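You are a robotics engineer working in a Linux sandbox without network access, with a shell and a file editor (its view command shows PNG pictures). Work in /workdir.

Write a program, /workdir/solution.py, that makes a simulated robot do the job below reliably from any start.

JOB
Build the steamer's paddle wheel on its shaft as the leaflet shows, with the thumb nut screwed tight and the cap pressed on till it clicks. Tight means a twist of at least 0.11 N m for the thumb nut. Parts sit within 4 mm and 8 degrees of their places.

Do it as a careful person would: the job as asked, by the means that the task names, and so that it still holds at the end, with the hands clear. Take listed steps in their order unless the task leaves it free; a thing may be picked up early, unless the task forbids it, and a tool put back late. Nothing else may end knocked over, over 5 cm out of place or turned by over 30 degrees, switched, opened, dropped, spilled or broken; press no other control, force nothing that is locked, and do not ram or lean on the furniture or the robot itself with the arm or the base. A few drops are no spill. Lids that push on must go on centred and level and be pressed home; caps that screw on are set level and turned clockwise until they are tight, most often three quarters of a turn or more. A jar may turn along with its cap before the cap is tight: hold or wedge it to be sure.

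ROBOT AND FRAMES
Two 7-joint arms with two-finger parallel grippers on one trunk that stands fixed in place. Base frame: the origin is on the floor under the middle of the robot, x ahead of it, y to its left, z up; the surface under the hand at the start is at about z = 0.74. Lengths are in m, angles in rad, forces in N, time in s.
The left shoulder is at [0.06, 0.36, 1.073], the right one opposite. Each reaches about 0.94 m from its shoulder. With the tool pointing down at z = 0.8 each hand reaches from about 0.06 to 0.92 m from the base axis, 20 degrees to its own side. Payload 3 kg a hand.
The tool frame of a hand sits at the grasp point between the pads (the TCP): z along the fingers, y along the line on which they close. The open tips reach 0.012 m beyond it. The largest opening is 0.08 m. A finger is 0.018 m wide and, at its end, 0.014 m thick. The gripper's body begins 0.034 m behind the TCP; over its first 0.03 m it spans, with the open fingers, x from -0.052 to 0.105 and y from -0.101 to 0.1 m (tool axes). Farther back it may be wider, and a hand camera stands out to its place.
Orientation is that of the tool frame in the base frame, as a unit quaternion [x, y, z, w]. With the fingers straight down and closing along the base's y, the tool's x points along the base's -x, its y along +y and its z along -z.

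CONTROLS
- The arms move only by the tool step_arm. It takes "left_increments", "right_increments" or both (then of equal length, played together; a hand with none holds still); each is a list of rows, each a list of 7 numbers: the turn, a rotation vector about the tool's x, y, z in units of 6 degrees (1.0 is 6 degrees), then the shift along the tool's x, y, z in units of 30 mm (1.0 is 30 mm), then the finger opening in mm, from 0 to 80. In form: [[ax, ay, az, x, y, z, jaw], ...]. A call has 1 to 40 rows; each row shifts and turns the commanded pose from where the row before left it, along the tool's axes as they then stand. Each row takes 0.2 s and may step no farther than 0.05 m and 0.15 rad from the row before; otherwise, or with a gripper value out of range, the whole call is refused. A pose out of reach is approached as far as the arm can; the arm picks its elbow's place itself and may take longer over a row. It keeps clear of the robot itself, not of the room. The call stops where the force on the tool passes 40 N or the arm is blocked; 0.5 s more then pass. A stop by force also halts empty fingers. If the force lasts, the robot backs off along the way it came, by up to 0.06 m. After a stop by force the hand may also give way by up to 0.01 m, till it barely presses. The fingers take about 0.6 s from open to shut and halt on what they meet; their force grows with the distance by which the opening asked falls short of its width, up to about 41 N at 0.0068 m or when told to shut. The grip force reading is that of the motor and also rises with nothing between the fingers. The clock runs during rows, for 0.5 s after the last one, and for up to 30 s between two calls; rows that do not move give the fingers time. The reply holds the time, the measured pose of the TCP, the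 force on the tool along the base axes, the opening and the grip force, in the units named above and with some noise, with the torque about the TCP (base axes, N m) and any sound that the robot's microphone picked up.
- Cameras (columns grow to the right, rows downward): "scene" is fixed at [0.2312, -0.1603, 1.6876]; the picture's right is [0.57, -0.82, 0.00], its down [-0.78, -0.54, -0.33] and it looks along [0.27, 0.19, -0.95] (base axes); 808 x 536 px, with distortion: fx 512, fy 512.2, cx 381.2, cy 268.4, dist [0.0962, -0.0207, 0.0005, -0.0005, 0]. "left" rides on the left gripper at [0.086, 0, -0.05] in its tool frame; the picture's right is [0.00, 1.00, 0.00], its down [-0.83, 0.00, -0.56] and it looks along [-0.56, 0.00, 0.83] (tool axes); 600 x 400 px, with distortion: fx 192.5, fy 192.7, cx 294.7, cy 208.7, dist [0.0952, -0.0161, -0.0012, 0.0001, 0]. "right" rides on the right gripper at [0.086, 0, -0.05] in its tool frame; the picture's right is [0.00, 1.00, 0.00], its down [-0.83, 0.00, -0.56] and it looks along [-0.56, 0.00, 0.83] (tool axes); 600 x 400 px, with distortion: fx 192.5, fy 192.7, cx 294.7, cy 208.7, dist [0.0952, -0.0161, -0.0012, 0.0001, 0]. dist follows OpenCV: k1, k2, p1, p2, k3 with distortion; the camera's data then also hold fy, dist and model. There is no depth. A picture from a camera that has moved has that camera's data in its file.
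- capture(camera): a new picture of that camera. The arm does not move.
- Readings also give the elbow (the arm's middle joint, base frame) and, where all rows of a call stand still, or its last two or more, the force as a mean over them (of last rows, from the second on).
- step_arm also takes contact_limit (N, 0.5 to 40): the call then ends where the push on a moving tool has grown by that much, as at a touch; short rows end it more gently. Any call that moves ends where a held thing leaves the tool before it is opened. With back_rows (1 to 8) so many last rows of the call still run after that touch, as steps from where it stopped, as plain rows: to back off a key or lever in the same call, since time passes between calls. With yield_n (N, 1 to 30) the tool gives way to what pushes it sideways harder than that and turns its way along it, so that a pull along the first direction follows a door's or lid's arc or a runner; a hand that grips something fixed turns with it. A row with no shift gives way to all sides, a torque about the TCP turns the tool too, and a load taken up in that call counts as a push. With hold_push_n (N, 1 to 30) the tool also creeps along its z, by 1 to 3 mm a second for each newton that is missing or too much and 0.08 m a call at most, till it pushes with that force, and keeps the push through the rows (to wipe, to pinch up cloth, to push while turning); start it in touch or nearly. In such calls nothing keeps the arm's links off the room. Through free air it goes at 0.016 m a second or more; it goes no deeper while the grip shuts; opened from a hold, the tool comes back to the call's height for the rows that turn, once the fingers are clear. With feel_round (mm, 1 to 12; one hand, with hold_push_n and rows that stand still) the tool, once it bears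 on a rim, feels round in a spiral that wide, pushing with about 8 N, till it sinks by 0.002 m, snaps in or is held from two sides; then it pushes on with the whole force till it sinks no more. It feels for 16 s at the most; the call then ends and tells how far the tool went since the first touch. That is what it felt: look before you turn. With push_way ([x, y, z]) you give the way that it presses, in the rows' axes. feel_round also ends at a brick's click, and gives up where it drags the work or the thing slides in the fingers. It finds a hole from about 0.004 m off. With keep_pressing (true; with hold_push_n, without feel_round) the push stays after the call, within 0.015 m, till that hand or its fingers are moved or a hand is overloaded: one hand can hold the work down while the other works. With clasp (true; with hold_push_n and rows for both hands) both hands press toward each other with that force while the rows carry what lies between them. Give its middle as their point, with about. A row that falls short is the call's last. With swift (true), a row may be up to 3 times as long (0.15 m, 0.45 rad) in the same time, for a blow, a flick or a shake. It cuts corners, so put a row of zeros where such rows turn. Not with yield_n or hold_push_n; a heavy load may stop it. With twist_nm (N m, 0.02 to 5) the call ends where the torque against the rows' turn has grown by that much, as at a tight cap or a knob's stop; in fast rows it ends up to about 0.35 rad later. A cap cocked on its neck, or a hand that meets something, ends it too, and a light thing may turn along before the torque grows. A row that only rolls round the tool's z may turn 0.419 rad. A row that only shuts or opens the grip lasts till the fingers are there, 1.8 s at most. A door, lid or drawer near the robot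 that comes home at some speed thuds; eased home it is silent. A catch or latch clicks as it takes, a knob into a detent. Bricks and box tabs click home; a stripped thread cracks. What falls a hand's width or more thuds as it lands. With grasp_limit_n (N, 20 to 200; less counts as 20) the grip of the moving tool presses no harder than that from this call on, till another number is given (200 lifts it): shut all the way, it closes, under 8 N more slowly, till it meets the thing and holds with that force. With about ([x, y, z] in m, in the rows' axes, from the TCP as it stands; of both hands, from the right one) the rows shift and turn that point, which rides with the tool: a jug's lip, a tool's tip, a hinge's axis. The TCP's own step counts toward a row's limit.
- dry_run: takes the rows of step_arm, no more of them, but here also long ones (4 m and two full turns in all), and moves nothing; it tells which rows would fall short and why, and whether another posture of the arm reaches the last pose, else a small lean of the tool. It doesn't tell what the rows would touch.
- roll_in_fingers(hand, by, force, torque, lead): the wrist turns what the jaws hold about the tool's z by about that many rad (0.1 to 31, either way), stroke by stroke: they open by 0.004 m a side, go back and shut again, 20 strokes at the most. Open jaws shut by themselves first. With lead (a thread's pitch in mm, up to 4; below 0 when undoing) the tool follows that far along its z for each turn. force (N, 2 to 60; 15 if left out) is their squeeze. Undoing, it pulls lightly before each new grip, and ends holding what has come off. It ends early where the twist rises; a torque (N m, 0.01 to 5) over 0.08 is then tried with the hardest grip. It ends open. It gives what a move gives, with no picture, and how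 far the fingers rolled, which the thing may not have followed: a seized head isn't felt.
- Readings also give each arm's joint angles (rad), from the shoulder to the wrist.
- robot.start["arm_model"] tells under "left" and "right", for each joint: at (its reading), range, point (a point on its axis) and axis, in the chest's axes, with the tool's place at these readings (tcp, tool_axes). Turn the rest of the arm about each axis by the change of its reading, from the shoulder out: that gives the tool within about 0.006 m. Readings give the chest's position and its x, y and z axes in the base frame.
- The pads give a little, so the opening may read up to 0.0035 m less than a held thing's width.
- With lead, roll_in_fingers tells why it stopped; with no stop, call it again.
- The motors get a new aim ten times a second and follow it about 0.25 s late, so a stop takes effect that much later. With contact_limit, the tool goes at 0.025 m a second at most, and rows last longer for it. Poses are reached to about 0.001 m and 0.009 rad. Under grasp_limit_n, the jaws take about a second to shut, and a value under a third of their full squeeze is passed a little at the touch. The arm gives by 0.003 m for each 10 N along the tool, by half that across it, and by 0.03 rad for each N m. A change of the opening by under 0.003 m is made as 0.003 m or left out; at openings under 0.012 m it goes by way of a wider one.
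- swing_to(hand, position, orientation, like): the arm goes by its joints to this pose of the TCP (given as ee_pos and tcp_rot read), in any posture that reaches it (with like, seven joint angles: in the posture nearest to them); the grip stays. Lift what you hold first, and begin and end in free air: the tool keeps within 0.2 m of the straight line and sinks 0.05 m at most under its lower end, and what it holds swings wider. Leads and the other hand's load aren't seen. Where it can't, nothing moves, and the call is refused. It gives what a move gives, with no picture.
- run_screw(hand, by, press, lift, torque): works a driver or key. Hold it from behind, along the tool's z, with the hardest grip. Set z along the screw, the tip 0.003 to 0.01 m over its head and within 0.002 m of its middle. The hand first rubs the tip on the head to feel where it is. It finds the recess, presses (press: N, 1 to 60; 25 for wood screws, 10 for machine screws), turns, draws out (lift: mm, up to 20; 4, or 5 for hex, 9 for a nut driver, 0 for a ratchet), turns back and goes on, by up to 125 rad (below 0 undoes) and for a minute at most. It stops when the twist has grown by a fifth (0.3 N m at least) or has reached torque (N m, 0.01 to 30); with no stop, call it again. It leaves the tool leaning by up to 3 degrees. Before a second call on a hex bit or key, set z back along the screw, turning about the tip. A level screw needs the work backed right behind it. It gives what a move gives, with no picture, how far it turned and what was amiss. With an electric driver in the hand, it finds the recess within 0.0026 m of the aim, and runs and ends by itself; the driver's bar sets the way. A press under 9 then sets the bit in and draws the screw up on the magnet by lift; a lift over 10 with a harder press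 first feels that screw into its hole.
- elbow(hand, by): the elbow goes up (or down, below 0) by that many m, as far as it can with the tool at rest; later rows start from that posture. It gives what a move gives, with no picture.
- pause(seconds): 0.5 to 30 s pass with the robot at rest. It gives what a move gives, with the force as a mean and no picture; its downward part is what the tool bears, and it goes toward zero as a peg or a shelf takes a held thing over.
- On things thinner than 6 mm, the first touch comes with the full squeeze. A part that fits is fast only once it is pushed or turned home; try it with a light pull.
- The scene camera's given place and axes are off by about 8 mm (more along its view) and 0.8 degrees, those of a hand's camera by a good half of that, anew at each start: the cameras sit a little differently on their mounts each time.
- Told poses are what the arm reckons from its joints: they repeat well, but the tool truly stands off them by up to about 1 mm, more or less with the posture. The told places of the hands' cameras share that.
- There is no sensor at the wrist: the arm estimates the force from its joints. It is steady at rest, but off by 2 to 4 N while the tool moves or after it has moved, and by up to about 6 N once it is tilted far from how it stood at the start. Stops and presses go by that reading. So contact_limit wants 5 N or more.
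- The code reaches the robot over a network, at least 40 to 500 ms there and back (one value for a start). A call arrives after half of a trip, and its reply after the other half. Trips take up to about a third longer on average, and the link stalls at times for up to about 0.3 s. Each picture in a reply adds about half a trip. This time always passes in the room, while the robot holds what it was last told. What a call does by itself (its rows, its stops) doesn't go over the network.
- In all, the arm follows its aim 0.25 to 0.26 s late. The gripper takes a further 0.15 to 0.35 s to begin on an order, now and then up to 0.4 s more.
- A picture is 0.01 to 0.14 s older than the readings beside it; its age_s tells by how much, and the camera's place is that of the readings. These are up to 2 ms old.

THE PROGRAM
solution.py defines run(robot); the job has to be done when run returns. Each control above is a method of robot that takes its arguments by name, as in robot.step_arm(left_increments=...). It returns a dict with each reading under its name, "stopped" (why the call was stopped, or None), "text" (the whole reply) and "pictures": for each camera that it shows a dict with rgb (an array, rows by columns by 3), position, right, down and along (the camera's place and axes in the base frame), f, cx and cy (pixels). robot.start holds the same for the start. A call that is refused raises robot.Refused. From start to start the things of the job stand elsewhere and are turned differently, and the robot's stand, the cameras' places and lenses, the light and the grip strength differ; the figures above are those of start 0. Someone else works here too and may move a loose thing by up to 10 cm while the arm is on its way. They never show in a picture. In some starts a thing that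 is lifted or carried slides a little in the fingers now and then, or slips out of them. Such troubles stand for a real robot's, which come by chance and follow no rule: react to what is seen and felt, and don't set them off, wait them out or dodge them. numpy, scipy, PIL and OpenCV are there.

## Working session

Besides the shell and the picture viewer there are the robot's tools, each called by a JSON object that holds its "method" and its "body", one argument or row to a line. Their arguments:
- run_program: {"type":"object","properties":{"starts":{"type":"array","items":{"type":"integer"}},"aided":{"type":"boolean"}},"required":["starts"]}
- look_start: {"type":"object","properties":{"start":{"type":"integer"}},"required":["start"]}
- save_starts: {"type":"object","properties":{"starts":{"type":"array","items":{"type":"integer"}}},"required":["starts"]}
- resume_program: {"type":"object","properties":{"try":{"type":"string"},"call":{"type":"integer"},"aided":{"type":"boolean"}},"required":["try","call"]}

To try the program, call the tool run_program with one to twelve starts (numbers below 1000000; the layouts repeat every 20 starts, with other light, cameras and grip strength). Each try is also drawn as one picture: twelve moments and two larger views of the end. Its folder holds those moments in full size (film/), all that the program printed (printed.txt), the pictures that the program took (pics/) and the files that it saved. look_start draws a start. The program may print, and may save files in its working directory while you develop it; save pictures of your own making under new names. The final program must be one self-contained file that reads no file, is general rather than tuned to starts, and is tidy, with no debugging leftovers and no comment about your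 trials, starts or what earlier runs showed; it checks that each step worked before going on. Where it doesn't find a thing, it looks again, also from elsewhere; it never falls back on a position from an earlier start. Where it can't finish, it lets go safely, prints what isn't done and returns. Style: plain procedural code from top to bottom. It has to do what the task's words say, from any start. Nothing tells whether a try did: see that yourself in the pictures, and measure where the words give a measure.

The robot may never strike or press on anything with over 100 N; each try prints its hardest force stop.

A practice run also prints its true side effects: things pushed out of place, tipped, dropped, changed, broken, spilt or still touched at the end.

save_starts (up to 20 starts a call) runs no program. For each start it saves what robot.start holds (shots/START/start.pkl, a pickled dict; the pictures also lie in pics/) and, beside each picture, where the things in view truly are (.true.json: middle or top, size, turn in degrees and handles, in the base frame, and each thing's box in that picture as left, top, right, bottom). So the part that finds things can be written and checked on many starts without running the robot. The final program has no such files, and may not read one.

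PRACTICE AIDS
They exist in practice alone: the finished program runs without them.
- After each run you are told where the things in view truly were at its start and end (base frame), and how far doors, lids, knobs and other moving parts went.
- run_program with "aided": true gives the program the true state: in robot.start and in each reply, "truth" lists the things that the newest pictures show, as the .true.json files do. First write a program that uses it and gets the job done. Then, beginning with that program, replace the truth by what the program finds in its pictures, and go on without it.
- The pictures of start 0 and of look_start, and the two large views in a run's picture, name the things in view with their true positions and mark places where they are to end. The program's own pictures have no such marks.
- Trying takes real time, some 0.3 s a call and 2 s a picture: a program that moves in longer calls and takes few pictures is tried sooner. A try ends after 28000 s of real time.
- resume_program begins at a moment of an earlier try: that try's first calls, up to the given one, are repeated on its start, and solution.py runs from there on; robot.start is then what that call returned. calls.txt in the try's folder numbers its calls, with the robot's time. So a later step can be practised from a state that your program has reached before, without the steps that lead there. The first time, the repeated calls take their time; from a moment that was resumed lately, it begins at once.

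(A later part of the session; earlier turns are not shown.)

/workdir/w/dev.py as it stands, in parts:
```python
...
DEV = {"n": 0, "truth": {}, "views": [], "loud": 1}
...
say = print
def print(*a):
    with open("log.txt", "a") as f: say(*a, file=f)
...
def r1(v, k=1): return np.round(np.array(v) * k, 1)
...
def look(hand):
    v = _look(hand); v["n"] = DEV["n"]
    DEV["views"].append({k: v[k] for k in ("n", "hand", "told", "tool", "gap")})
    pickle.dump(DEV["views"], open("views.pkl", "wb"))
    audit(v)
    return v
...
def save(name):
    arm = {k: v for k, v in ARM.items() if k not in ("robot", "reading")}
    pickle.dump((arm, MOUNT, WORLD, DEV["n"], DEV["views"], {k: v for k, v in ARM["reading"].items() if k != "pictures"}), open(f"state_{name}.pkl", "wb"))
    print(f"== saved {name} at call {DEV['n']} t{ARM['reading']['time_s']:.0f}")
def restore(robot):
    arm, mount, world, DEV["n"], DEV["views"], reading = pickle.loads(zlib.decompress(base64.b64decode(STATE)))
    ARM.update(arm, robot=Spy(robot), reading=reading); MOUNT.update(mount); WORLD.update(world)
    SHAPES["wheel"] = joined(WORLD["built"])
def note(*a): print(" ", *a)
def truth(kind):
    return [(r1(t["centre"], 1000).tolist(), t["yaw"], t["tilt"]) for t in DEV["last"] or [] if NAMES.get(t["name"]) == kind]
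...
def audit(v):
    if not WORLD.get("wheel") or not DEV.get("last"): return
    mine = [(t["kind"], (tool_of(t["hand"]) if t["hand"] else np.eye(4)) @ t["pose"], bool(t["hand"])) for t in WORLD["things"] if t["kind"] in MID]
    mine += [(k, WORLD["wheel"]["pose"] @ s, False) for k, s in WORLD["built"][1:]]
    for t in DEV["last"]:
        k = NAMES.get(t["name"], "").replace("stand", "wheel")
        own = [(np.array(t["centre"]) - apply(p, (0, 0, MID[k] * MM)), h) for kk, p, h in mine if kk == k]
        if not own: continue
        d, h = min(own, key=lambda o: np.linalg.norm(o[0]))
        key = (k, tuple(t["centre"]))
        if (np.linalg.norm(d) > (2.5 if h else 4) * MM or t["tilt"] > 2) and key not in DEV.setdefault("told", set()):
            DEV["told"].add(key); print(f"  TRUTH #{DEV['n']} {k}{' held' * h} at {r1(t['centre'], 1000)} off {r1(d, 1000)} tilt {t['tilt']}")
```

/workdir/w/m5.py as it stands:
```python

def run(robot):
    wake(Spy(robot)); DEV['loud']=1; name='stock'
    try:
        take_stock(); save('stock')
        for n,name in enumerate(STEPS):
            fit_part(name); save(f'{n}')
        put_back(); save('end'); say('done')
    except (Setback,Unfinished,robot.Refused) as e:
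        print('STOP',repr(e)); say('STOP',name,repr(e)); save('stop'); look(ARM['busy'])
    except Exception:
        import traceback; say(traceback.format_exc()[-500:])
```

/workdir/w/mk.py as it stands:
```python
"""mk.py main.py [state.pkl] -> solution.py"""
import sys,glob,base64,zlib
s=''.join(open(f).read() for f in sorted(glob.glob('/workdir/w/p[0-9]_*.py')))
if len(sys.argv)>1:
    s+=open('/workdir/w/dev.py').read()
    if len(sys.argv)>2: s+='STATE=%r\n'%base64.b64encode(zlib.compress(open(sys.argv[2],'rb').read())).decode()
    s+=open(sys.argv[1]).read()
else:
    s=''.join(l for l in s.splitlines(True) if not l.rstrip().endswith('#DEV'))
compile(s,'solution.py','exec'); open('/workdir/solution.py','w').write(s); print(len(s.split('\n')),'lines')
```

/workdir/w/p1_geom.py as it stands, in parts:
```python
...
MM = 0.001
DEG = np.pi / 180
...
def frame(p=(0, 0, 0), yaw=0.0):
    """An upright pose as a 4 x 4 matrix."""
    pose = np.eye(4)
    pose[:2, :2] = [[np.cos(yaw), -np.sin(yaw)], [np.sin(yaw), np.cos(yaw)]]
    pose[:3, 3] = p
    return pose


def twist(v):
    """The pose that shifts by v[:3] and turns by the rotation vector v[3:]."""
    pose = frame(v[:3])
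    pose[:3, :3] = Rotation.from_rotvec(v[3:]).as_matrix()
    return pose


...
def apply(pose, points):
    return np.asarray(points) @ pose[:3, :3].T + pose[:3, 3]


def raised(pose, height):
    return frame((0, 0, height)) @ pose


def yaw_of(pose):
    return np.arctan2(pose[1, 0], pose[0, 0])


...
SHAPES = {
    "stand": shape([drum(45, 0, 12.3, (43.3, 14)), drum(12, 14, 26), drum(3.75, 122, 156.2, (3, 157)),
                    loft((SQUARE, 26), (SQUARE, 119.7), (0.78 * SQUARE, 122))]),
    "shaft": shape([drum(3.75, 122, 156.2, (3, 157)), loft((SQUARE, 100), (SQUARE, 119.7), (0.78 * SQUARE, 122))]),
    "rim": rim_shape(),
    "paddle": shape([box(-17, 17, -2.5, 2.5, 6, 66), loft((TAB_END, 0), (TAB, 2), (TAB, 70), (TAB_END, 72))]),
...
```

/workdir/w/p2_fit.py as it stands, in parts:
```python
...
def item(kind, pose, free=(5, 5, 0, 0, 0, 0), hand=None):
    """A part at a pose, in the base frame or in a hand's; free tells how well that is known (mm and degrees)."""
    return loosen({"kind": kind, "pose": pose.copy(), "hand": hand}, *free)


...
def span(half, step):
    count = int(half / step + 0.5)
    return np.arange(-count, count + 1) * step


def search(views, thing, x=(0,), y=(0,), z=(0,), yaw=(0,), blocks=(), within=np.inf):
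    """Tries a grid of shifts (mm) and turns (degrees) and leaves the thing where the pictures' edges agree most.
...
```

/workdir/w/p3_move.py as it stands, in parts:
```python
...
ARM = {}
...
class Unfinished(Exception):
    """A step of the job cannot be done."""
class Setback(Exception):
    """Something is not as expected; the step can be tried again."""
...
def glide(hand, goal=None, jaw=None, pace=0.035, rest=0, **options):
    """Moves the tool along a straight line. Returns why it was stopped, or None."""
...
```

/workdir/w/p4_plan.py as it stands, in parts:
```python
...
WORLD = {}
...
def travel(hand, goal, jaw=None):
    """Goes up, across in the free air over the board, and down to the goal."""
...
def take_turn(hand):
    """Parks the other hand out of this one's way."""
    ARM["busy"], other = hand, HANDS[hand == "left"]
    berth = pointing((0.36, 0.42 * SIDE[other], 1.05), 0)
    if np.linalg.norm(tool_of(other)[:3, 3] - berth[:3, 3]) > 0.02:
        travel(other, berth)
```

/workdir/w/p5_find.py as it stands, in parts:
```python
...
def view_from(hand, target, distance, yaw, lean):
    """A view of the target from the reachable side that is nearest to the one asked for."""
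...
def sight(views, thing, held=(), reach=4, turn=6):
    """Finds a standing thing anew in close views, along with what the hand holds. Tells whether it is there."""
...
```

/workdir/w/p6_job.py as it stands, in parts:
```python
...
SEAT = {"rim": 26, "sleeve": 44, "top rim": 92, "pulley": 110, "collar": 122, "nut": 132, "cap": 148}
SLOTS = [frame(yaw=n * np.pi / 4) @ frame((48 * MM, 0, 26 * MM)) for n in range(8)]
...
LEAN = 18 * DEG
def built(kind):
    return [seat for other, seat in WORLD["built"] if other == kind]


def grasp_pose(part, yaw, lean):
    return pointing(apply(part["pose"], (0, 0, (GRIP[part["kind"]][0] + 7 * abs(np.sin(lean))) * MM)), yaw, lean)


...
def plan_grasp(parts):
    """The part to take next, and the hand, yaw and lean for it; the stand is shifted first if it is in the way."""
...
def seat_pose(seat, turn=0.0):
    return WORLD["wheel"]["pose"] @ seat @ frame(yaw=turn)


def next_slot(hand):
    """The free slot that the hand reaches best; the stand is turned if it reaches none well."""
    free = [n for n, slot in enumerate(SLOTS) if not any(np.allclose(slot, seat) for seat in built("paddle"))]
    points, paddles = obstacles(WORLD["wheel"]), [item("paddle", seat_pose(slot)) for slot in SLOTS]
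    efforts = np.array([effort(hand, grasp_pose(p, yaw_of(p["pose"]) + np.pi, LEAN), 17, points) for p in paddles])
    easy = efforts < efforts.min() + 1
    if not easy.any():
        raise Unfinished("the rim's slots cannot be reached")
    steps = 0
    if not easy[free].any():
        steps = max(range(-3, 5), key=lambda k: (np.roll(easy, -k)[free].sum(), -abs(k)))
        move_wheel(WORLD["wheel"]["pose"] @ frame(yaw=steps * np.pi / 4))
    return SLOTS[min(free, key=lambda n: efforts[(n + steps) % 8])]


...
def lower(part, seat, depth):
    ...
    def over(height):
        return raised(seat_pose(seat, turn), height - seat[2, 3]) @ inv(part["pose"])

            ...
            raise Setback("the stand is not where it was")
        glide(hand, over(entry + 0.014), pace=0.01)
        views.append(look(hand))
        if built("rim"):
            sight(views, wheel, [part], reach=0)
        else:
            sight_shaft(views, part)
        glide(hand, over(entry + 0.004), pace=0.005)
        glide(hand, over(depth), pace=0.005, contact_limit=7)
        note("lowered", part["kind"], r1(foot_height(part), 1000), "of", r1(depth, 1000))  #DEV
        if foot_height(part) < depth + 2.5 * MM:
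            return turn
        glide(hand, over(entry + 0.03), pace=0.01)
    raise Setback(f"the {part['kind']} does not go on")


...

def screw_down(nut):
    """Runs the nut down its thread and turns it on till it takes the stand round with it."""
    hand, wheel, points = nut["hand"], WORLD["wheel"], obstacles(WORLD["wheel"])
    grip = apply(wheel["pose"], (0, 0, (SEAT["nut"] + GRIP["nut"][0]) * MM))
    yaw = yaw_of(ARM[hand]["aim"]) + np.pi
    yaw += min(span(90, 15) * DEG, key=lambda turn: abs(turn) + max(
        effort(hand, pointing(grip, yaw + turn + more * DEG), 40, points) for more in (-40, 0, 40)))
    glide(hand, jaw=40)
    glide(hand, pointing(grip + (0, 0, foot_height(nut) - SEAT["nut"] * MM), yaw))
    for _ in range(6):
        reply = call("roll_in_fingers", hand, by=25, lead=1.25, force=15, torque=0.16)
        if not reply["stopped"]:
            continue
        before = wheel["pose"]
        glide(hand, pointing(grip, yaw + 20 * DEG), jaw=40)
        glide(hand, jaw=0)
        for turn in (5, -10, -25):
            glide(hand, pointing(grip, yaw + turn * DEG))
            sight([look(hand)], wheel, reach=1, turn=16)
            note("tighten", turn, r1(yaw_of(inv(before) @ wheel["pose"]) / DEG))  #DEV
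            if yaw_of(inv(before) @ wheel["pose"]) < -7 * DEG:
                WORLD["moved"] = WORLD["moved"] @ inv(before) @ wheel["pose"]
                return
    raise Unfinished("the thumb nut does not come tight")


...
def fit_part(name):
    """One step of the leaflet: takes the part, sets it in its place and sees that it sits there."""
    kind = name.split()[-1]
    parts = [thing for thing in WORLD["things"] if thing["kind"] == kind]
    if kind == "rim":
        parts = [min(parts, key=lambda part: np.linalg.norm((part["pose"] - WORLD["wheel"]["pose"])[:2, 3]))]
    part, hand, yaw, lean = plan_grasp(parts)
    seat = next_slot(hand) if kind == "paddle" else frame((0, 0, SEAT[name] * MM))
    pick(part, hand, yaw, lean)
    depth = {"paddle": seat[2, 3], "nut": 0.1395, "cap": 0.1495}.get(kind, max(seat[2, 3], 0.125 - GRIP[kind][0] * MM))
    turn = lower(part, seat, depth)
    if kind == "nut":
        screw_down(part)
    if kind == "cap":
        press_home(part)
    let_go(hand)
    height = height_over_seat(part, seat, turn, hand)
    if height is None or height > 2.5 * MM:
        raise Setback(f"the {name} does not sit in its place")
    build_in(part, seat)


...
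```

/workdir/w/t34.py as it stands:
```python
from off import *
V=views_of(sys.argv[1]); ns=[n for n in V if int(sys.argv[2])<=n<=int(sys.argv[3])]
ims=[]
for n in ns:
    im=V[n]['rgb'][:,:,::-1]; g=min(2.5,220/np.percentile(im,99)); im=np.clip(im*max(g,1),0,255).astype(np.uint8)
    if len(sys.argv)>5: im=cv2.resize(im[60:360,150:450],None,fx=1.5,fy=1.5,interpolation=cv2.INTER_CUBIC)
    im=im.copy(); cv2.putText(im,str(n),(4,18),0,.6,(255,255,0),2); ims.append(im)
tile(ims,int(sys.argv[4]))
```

View /workdir/w/a.png

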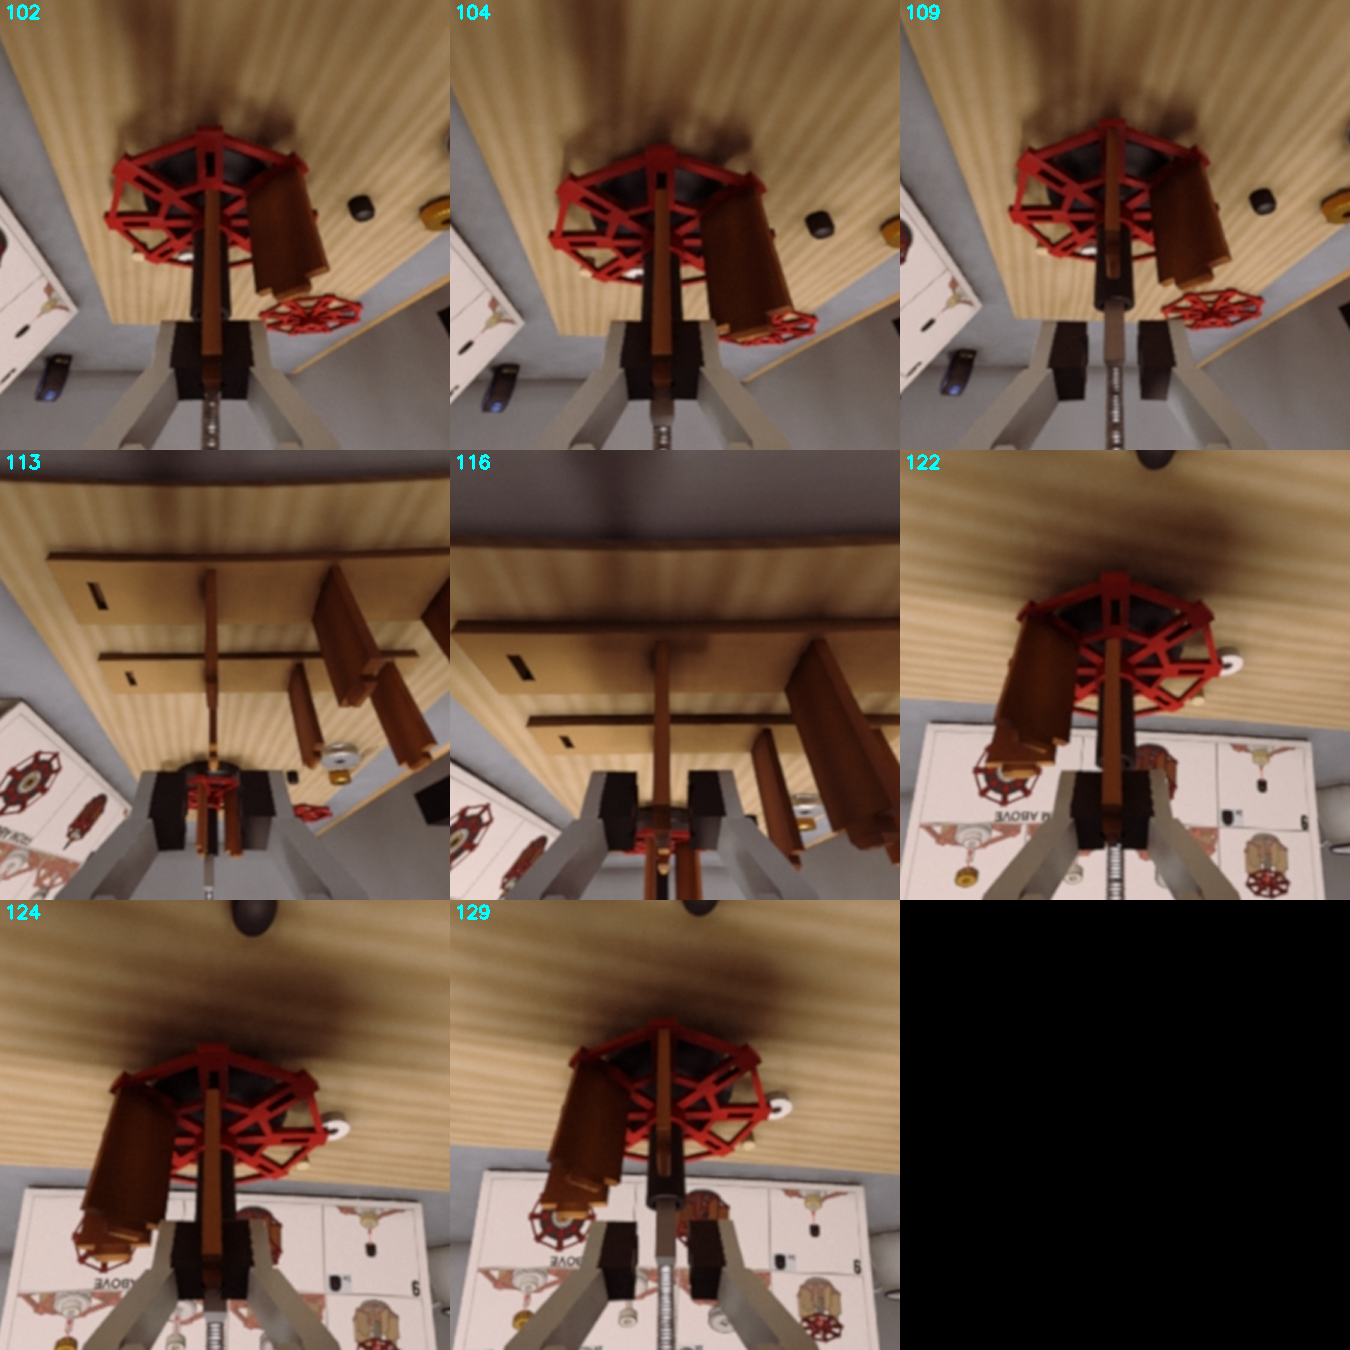

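```bash
cd /workdir/w; python3 - <<'E'
s=open('p6_job.py').read()
s=s.replace('''def next_slot(hand):
    """The free slot that the hand reaches best; the stand is turned if it reaches none well."""
    free = [n for n, slot in enumerate(SLOTS) if not any(np.allclose(slot, seat) for seat in built("paddle"))]
''','''def next_slot(hand, wanted):
    """Which of the wanted slots the hand reaches best; the stand is turned if it reaches none of them well."""
''')
s=s.replace('''    if not easy[free].any():
        steps = max(range(-3, 5), key=lambda k: (np.roll(easy, -k)[free].sum(), -abs(k)))''','''    if not easy[wanted].any():
        steps = max(range(-3, 5), key=lambda k: (np.roll(easy, -k)[wanted].sum(), -abs(k)))''')
s=s.replace("return SLOTS[min(free, key","return SLOTS[min(wanted, key")
s=s.replace('''    seat = next_slot(hand) if kind == "paddle" else frame((0, 0, SEAT[name] * MM))
''','''    free = [n for n, slot in enumerate(SLOTS) if not any(np.allclose(slot, seat) for seat in built("paddle"))]
    seat = next_slot(hand, free) if kind == "paddle" else frame((0, 0, SEAT[name] * MM))
''')
s=s.replace('''    part, hand, yaw, lean = plan_grasp(parts)
''','''    part, hand, yaw, lean = plan_grasp(parts)
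    if name == "top rim":
        right_paddles()
''')
s=s.replace('''depth = {"paddle": seat[2, 3],''','''depth = {"paddle": 0.0268,''')
s=s.replace('''glide(hand, over(depth), pace=0.005, contact_limit=7)''','''glide(hand, over(depth), pace=0.0015 if part["kind"] == "paddle" else 0.005, contact_limit=7)''')
s=s.replace('''def screw_down(''','''def leaning(slot, lean):
    """A paddle that leans sideways in its slot."""
    return item("paddle", seat_pose(slot) @ twist([0, 0, 5 * MM, lean, 0, 0]) @ frame((0, 0, -5 * MM)))


def lean_in(slot, views):
    """How far the paddle in this slot is seen to lean."""
    blocks = [(SHAPES[kind], seat_pose(seat)) for kind, seat in WORLD["built"] if not np.allclose(seat, slot)]
    leans = span(9, 1.5) * DEG
    scores = [search(views, leaning(slot, lean), blocks=blocks)[0] for lean in leans]
    note("lean", r1(leans[np.argmax(scores)] / DEG), r1(np.array(scores)[[0, 1, 6, -2, -1]], 100))  #DEV
    return leans[np.argmax(scores)]


def leaning_slots():
    """Looks down on the wheel from two sides for paddles that do not stand straight."""
    hand, wheel = ARM["busy"], WORLD["wheel"]
    views = [view_from(hand, apply(wheel["pose"], (0, 0, 0.09)), 0.21, yaw * DEG, -22 * DEG) for yaw in (-45, 45)]
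    if not sight(views, wheel):
        raise Setback("the stand is not where it was")
    return [n for n, slot in enumerate(SLOTS) if abs(lean_in(slot, views)) > 4 * DEG]


def right_paddles():
    """Sets upright any paddle that leans in its slot, so that the top rim meets all their tabs."""
    hand, wheel = "right", WORLD["wheel"]
    for _ in range(12):
        wanted = leaning_slots()
        if not wanted:
            return
        slot = next_slot(hand, wanted)

        def grip(lean=0.0):
            upright = grasp_pose(leaning(slot, 0), yaw_of(seat_pose(slot)) + np.pi, LEAN)
            return frame(apply(leaning(slot, lean)["pose"], (0, 0, 0.064)) - upright[:3, 3]) @ upright

        take_turn(hand)
        travel(hand, raised(grip(), 0.035), jaw=16)
        views = [look(hand)]
        if not sight(views, wheel):
            raise Setback("the stand is not where it was")
        astride = grip(lean_in(slot, views))
        glide(hand, raised(astride, 0.024), pace=0.008)
        if not glide(hand, astride, pace=0.004, contact_limit=6):
            glide(hand, grip(), pace=0.002)
            glide(hand, jaw=0)
            glide(hand, jaw=14)
        glide(hand, raised(ARM[hand]["aim"], 0.035), pace=0.01)
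    raise Unfinished("the paddles do not stay upright")


def screw_down(''')
open('p6_job.py','w').write(s)
s=open('dev.py').read()
s=s.replace('''        if (np.linalg.norm(d) > (2.5 if h else 4) * MM or t["tilt"] > 2) and''','''        if (np.linalg.norm(d[:3 if h else 2]) > (3.5 if h else 15 if k == "paddle" else 5) * MM or t["tilt"] > 2) and''')
s=s.replace('''key = (k, tuple(t["centre"]))''','''key = (k, tuple(np.round(np.array(t["centre"]) / 0.006)))''')
open('dev.py','w').write(s)
E
cat > m6.py <<'E'

def run(robot):
    restore(robot); DEV['loud']=1; name='top rim'
    try:
        fit_part(name); save('top'); print(leaning_slots()); say(truth('paddle'))
    except (Setback,Unfinished,robot.Refused) as e:
        print('STOP',repr(e)); say('STOP',name,repr(e)); save('stop'); look(ARM['busy'])
    except Exception:
        import traceback; say(traceback.format_exc()[-500:])
E
python3 mk.py m6.py ../runs/020_start1/state_9.pkl; sed -n '238,243p' ../runs/020_start1/calls.txt | cut -c1-150
```

```text
1313 lines
238 378.8 s step_arm
239 380.2 s step_arm
240 381.7 s step_arm
241 382.0 s capture
242 383.9 s step_arm
243 387.6 s swing_to
```

{"method": "resume_program", "body": {
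  "try": "020_start1",
  "call": 241,
  "aided": true
}}

```text
start 1: the program ran to its end; ended at 498 s after 64 calls; force stops 0; side effects: none; picture: runs/021_start1/film.png
truly, at the start (base frame, m): wheel shaft stand middle [0.634, 0.162, 0.827], turned 9.0 degrees; wheel rim middle [0.472, 0.377, 0.758], turned -89.0 degrees; wheel rim middle [0.64, 0.369, 0.758], turned 79.0 degrees; spacer sleeve middle [0.472, 0.252, 0.773], turned -21.0 degrees; paddle board middle [0.509, -0.06, 0.787], turned -89.0 degrees; paddle board middle [0.569, -0.059, 0.787], turned -89.0 degrees; paddle board middle [0.629, -0.059, 0.787], turned -89.0 degrees; paddle board middle [0.689, -0.058, 0.787], turned -89.0 degrees; paddle board middle [0.51, -0.132, 0.787], turned -89.0 degrees; paddle board middle [0.57, -0.131, 0.787], turned -89.0 degrees; paddle board middle [0.63, -0.131, 0.787], turned -89.0 degrees; paddle board middle [0.69, -0.13, 0.787], turned -89.0 degrees; belt pulley middle [0.487, 0.092, 0.755], turned 146.0 degrees; thrust collar middle [0.642, 0.246, 0.754], turned 14.0 degrees; thumb nut middle [0.464, 0.157, 0.756], turned -10.0 degrees; shaft cap middle [0.524, 0.16, 0.757], turned -133.0 degrees
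truly, at the end (base frame, m): wheel shaft stand middle [0.634, 0.162, 0.827], turned -125.0 degrees; wheel rim middle [0.634, 0.162, 0.85], turned -124.0 degrees; wheel rim middle [0.634, 0.162, 0.784], turned -124.0 degrees; spacer sleeve middle [0.634, 0.162, 0.817], turned -157.0 degrees; paddle board middle [0.587, 0.153, 0.811], turned -170.0 degrees; paddle board middle [0.674, 0.135, 0.811], turned -34.0 degrees; paddle board middle [0.682, 0.17, 0.811], turned 10.0 degrees; paddle board middle [0.595, 0.189, 0.811], turned 146.0 degrees; paddle board middle [0.607, 0.122, 0.811], turned -124.0 degrees; paddle board middle [0.643, 0.114, 0.811], turned -79.0 degrees; paddle board middle [0.661, 0.201, 0.811], turned 55.0 degrees; paddle board middle [0.625, 0.209, 0.811], turned 100.0 degrees; belt pulley middle [0.487, 0.092, 0.755], turned 146.0 degrees; thrust collar middle [0.642, 0.246, 0.754], turned 14.0 degrees; thumb nut middle [0.464, 0.158, 0.756], turned -10.0 degrees; shaft cap middle [0.524, 0.16, 0.757], turned -133.0 degrees
[([587.0, 153.0, 811.0], -170.0, 0), ([674.0, 135.0, 811.0], -34.0, 0), ([682.0, 170.0, 811.0], 10.0, 0), ([595.0, 189.0, 811.0], 146.0, 0), ([607.0, 122.0, 811.0], -124.0, 0), ([643.0, 114.0, 811.0], -79.0, 0), ([661.0, 201.0, 811.0], 55.0, 0), ([625.0, 209.0, 811.0], 100.0, 0)]
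```

```bash
cd /workdir/runs/021_start1; grep -v "^ fit\|^#\|^==" log.txt | cut -c1-110 | tr -s ' ' | paste - - ; cd ../../w; python3 t34.py 21 242 330 4
```

```text
 grasp rim left 0.7 [338.7 0. ]	 TRUTH #245 paddle at [630. 210. 811.] off [ 4. 1. -1.] tilt 8
 lean 0.0 [-1. 3.2 22.9 -0.3 -1. ]	 lean 0.0 [ 7.2 8.7 23.4 7.6 6.1]
 lean 0.0 [ 7. 8.8 27.8 4.5 1.6]	 lean 0.0 [-4.9 1.6 30.5 -1.8 -4.2]
 lean 0.0 [-2.5 -1. 27.1 0.7 -0.7]	 lean 0.0 [ 6.2 8.7 22.7 -0.7 -0.2]
 lean 7.5 [ 0.7 4.1 3.8 18.8 13.7]	 lean 0.0 [-7.6 -4.3 30. 6.4 -0.9]
 move wheel right [0. 0. 0.] 45.0	 TRUTH #260 paddle at [597. 192. 811.] off [ 2.8 3. -1.8] tilt 8
 lean 7.5 [ 6.9 14.2 12.9 26.1 16.5]	 lean 0.0 [ 8.3 9.5 22.1 7.6 5.5]
 lean 0.0 [ 7.9 9.4 28.6 5.1 1.9]	 lean 0.0 [-6. 0.6 30.2 -2.3 -4.8]
 lean 0.0 [-3.3 -1.2 27.8 1.7 0.3]	 lean 0.0 [ 7.6 8.8 21. -0.8 -1.9]
 lean 0.0 [ 1.1 5.9 23.4 -3.1 -4. ]	 lean 0.0 [-8.5 -6.5 30.7 7.1 -1. ]
 lean 0.0 [-1.4 1.9 24. 2.1 0.9]	 lowered rim 105.0 of 105.0
 on wheel [ 0.2 0. 0.2 0. 0.2 -0.2] 85.0	 lean 3.0 [ 4.1 0.6 19.4 1.2 3.2]
 lean 0.0 [ 5.6 3.6 41.8 18.8 17.1]	 lean 1.5 [-1.4 -3. 11.5 -2.1 0.7]
 lean -1.5 [-2.4 -2.6 26.1 -4.4 -4.5]	 lean 3.0 [10.7 6.1 7.9 -2.8 0.3]
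 lean -1.5 [ 0.2 6.3 16.7 7.7 8.3]	 lean 3.0 [ 1.7 -8. 15.1 -6.3 -4. ]
 lean -1.5 [-3.8 -2.5 0. 5.1 6.3]	[]
```

View /workdir/w/a.png

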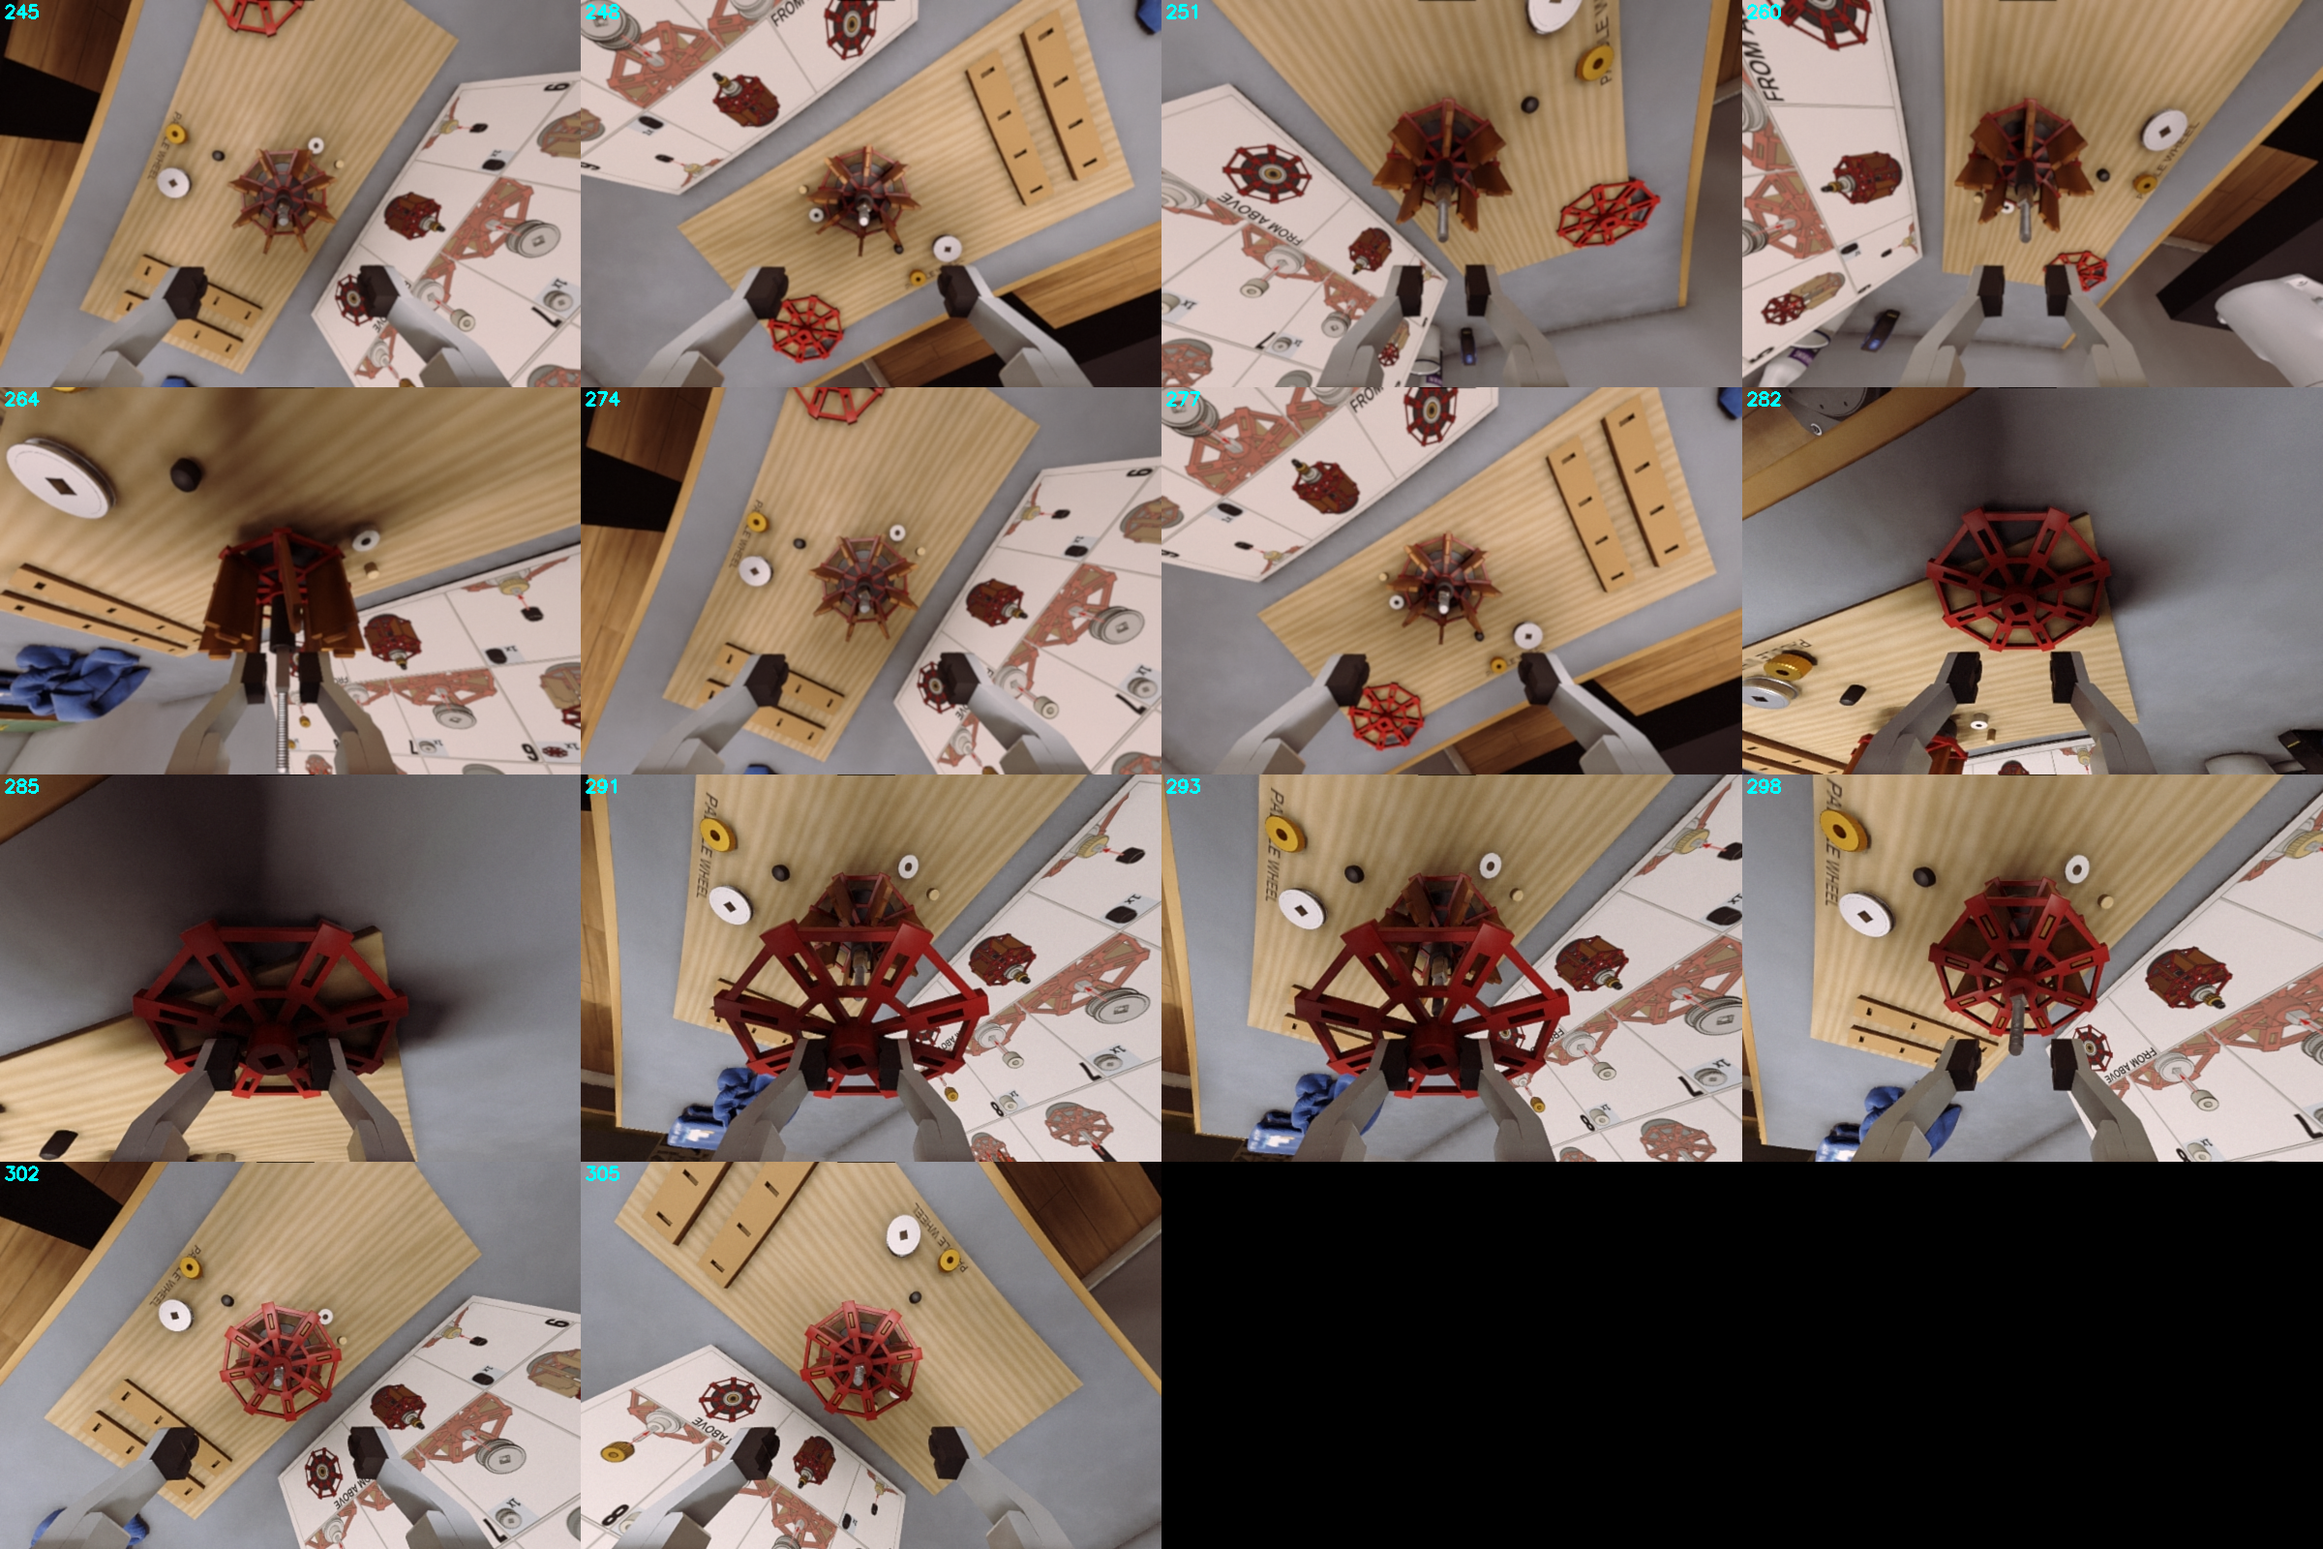

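```bash
cd /workdir/w; python3 mk.py m5.py
```

```text
1315 lines
```

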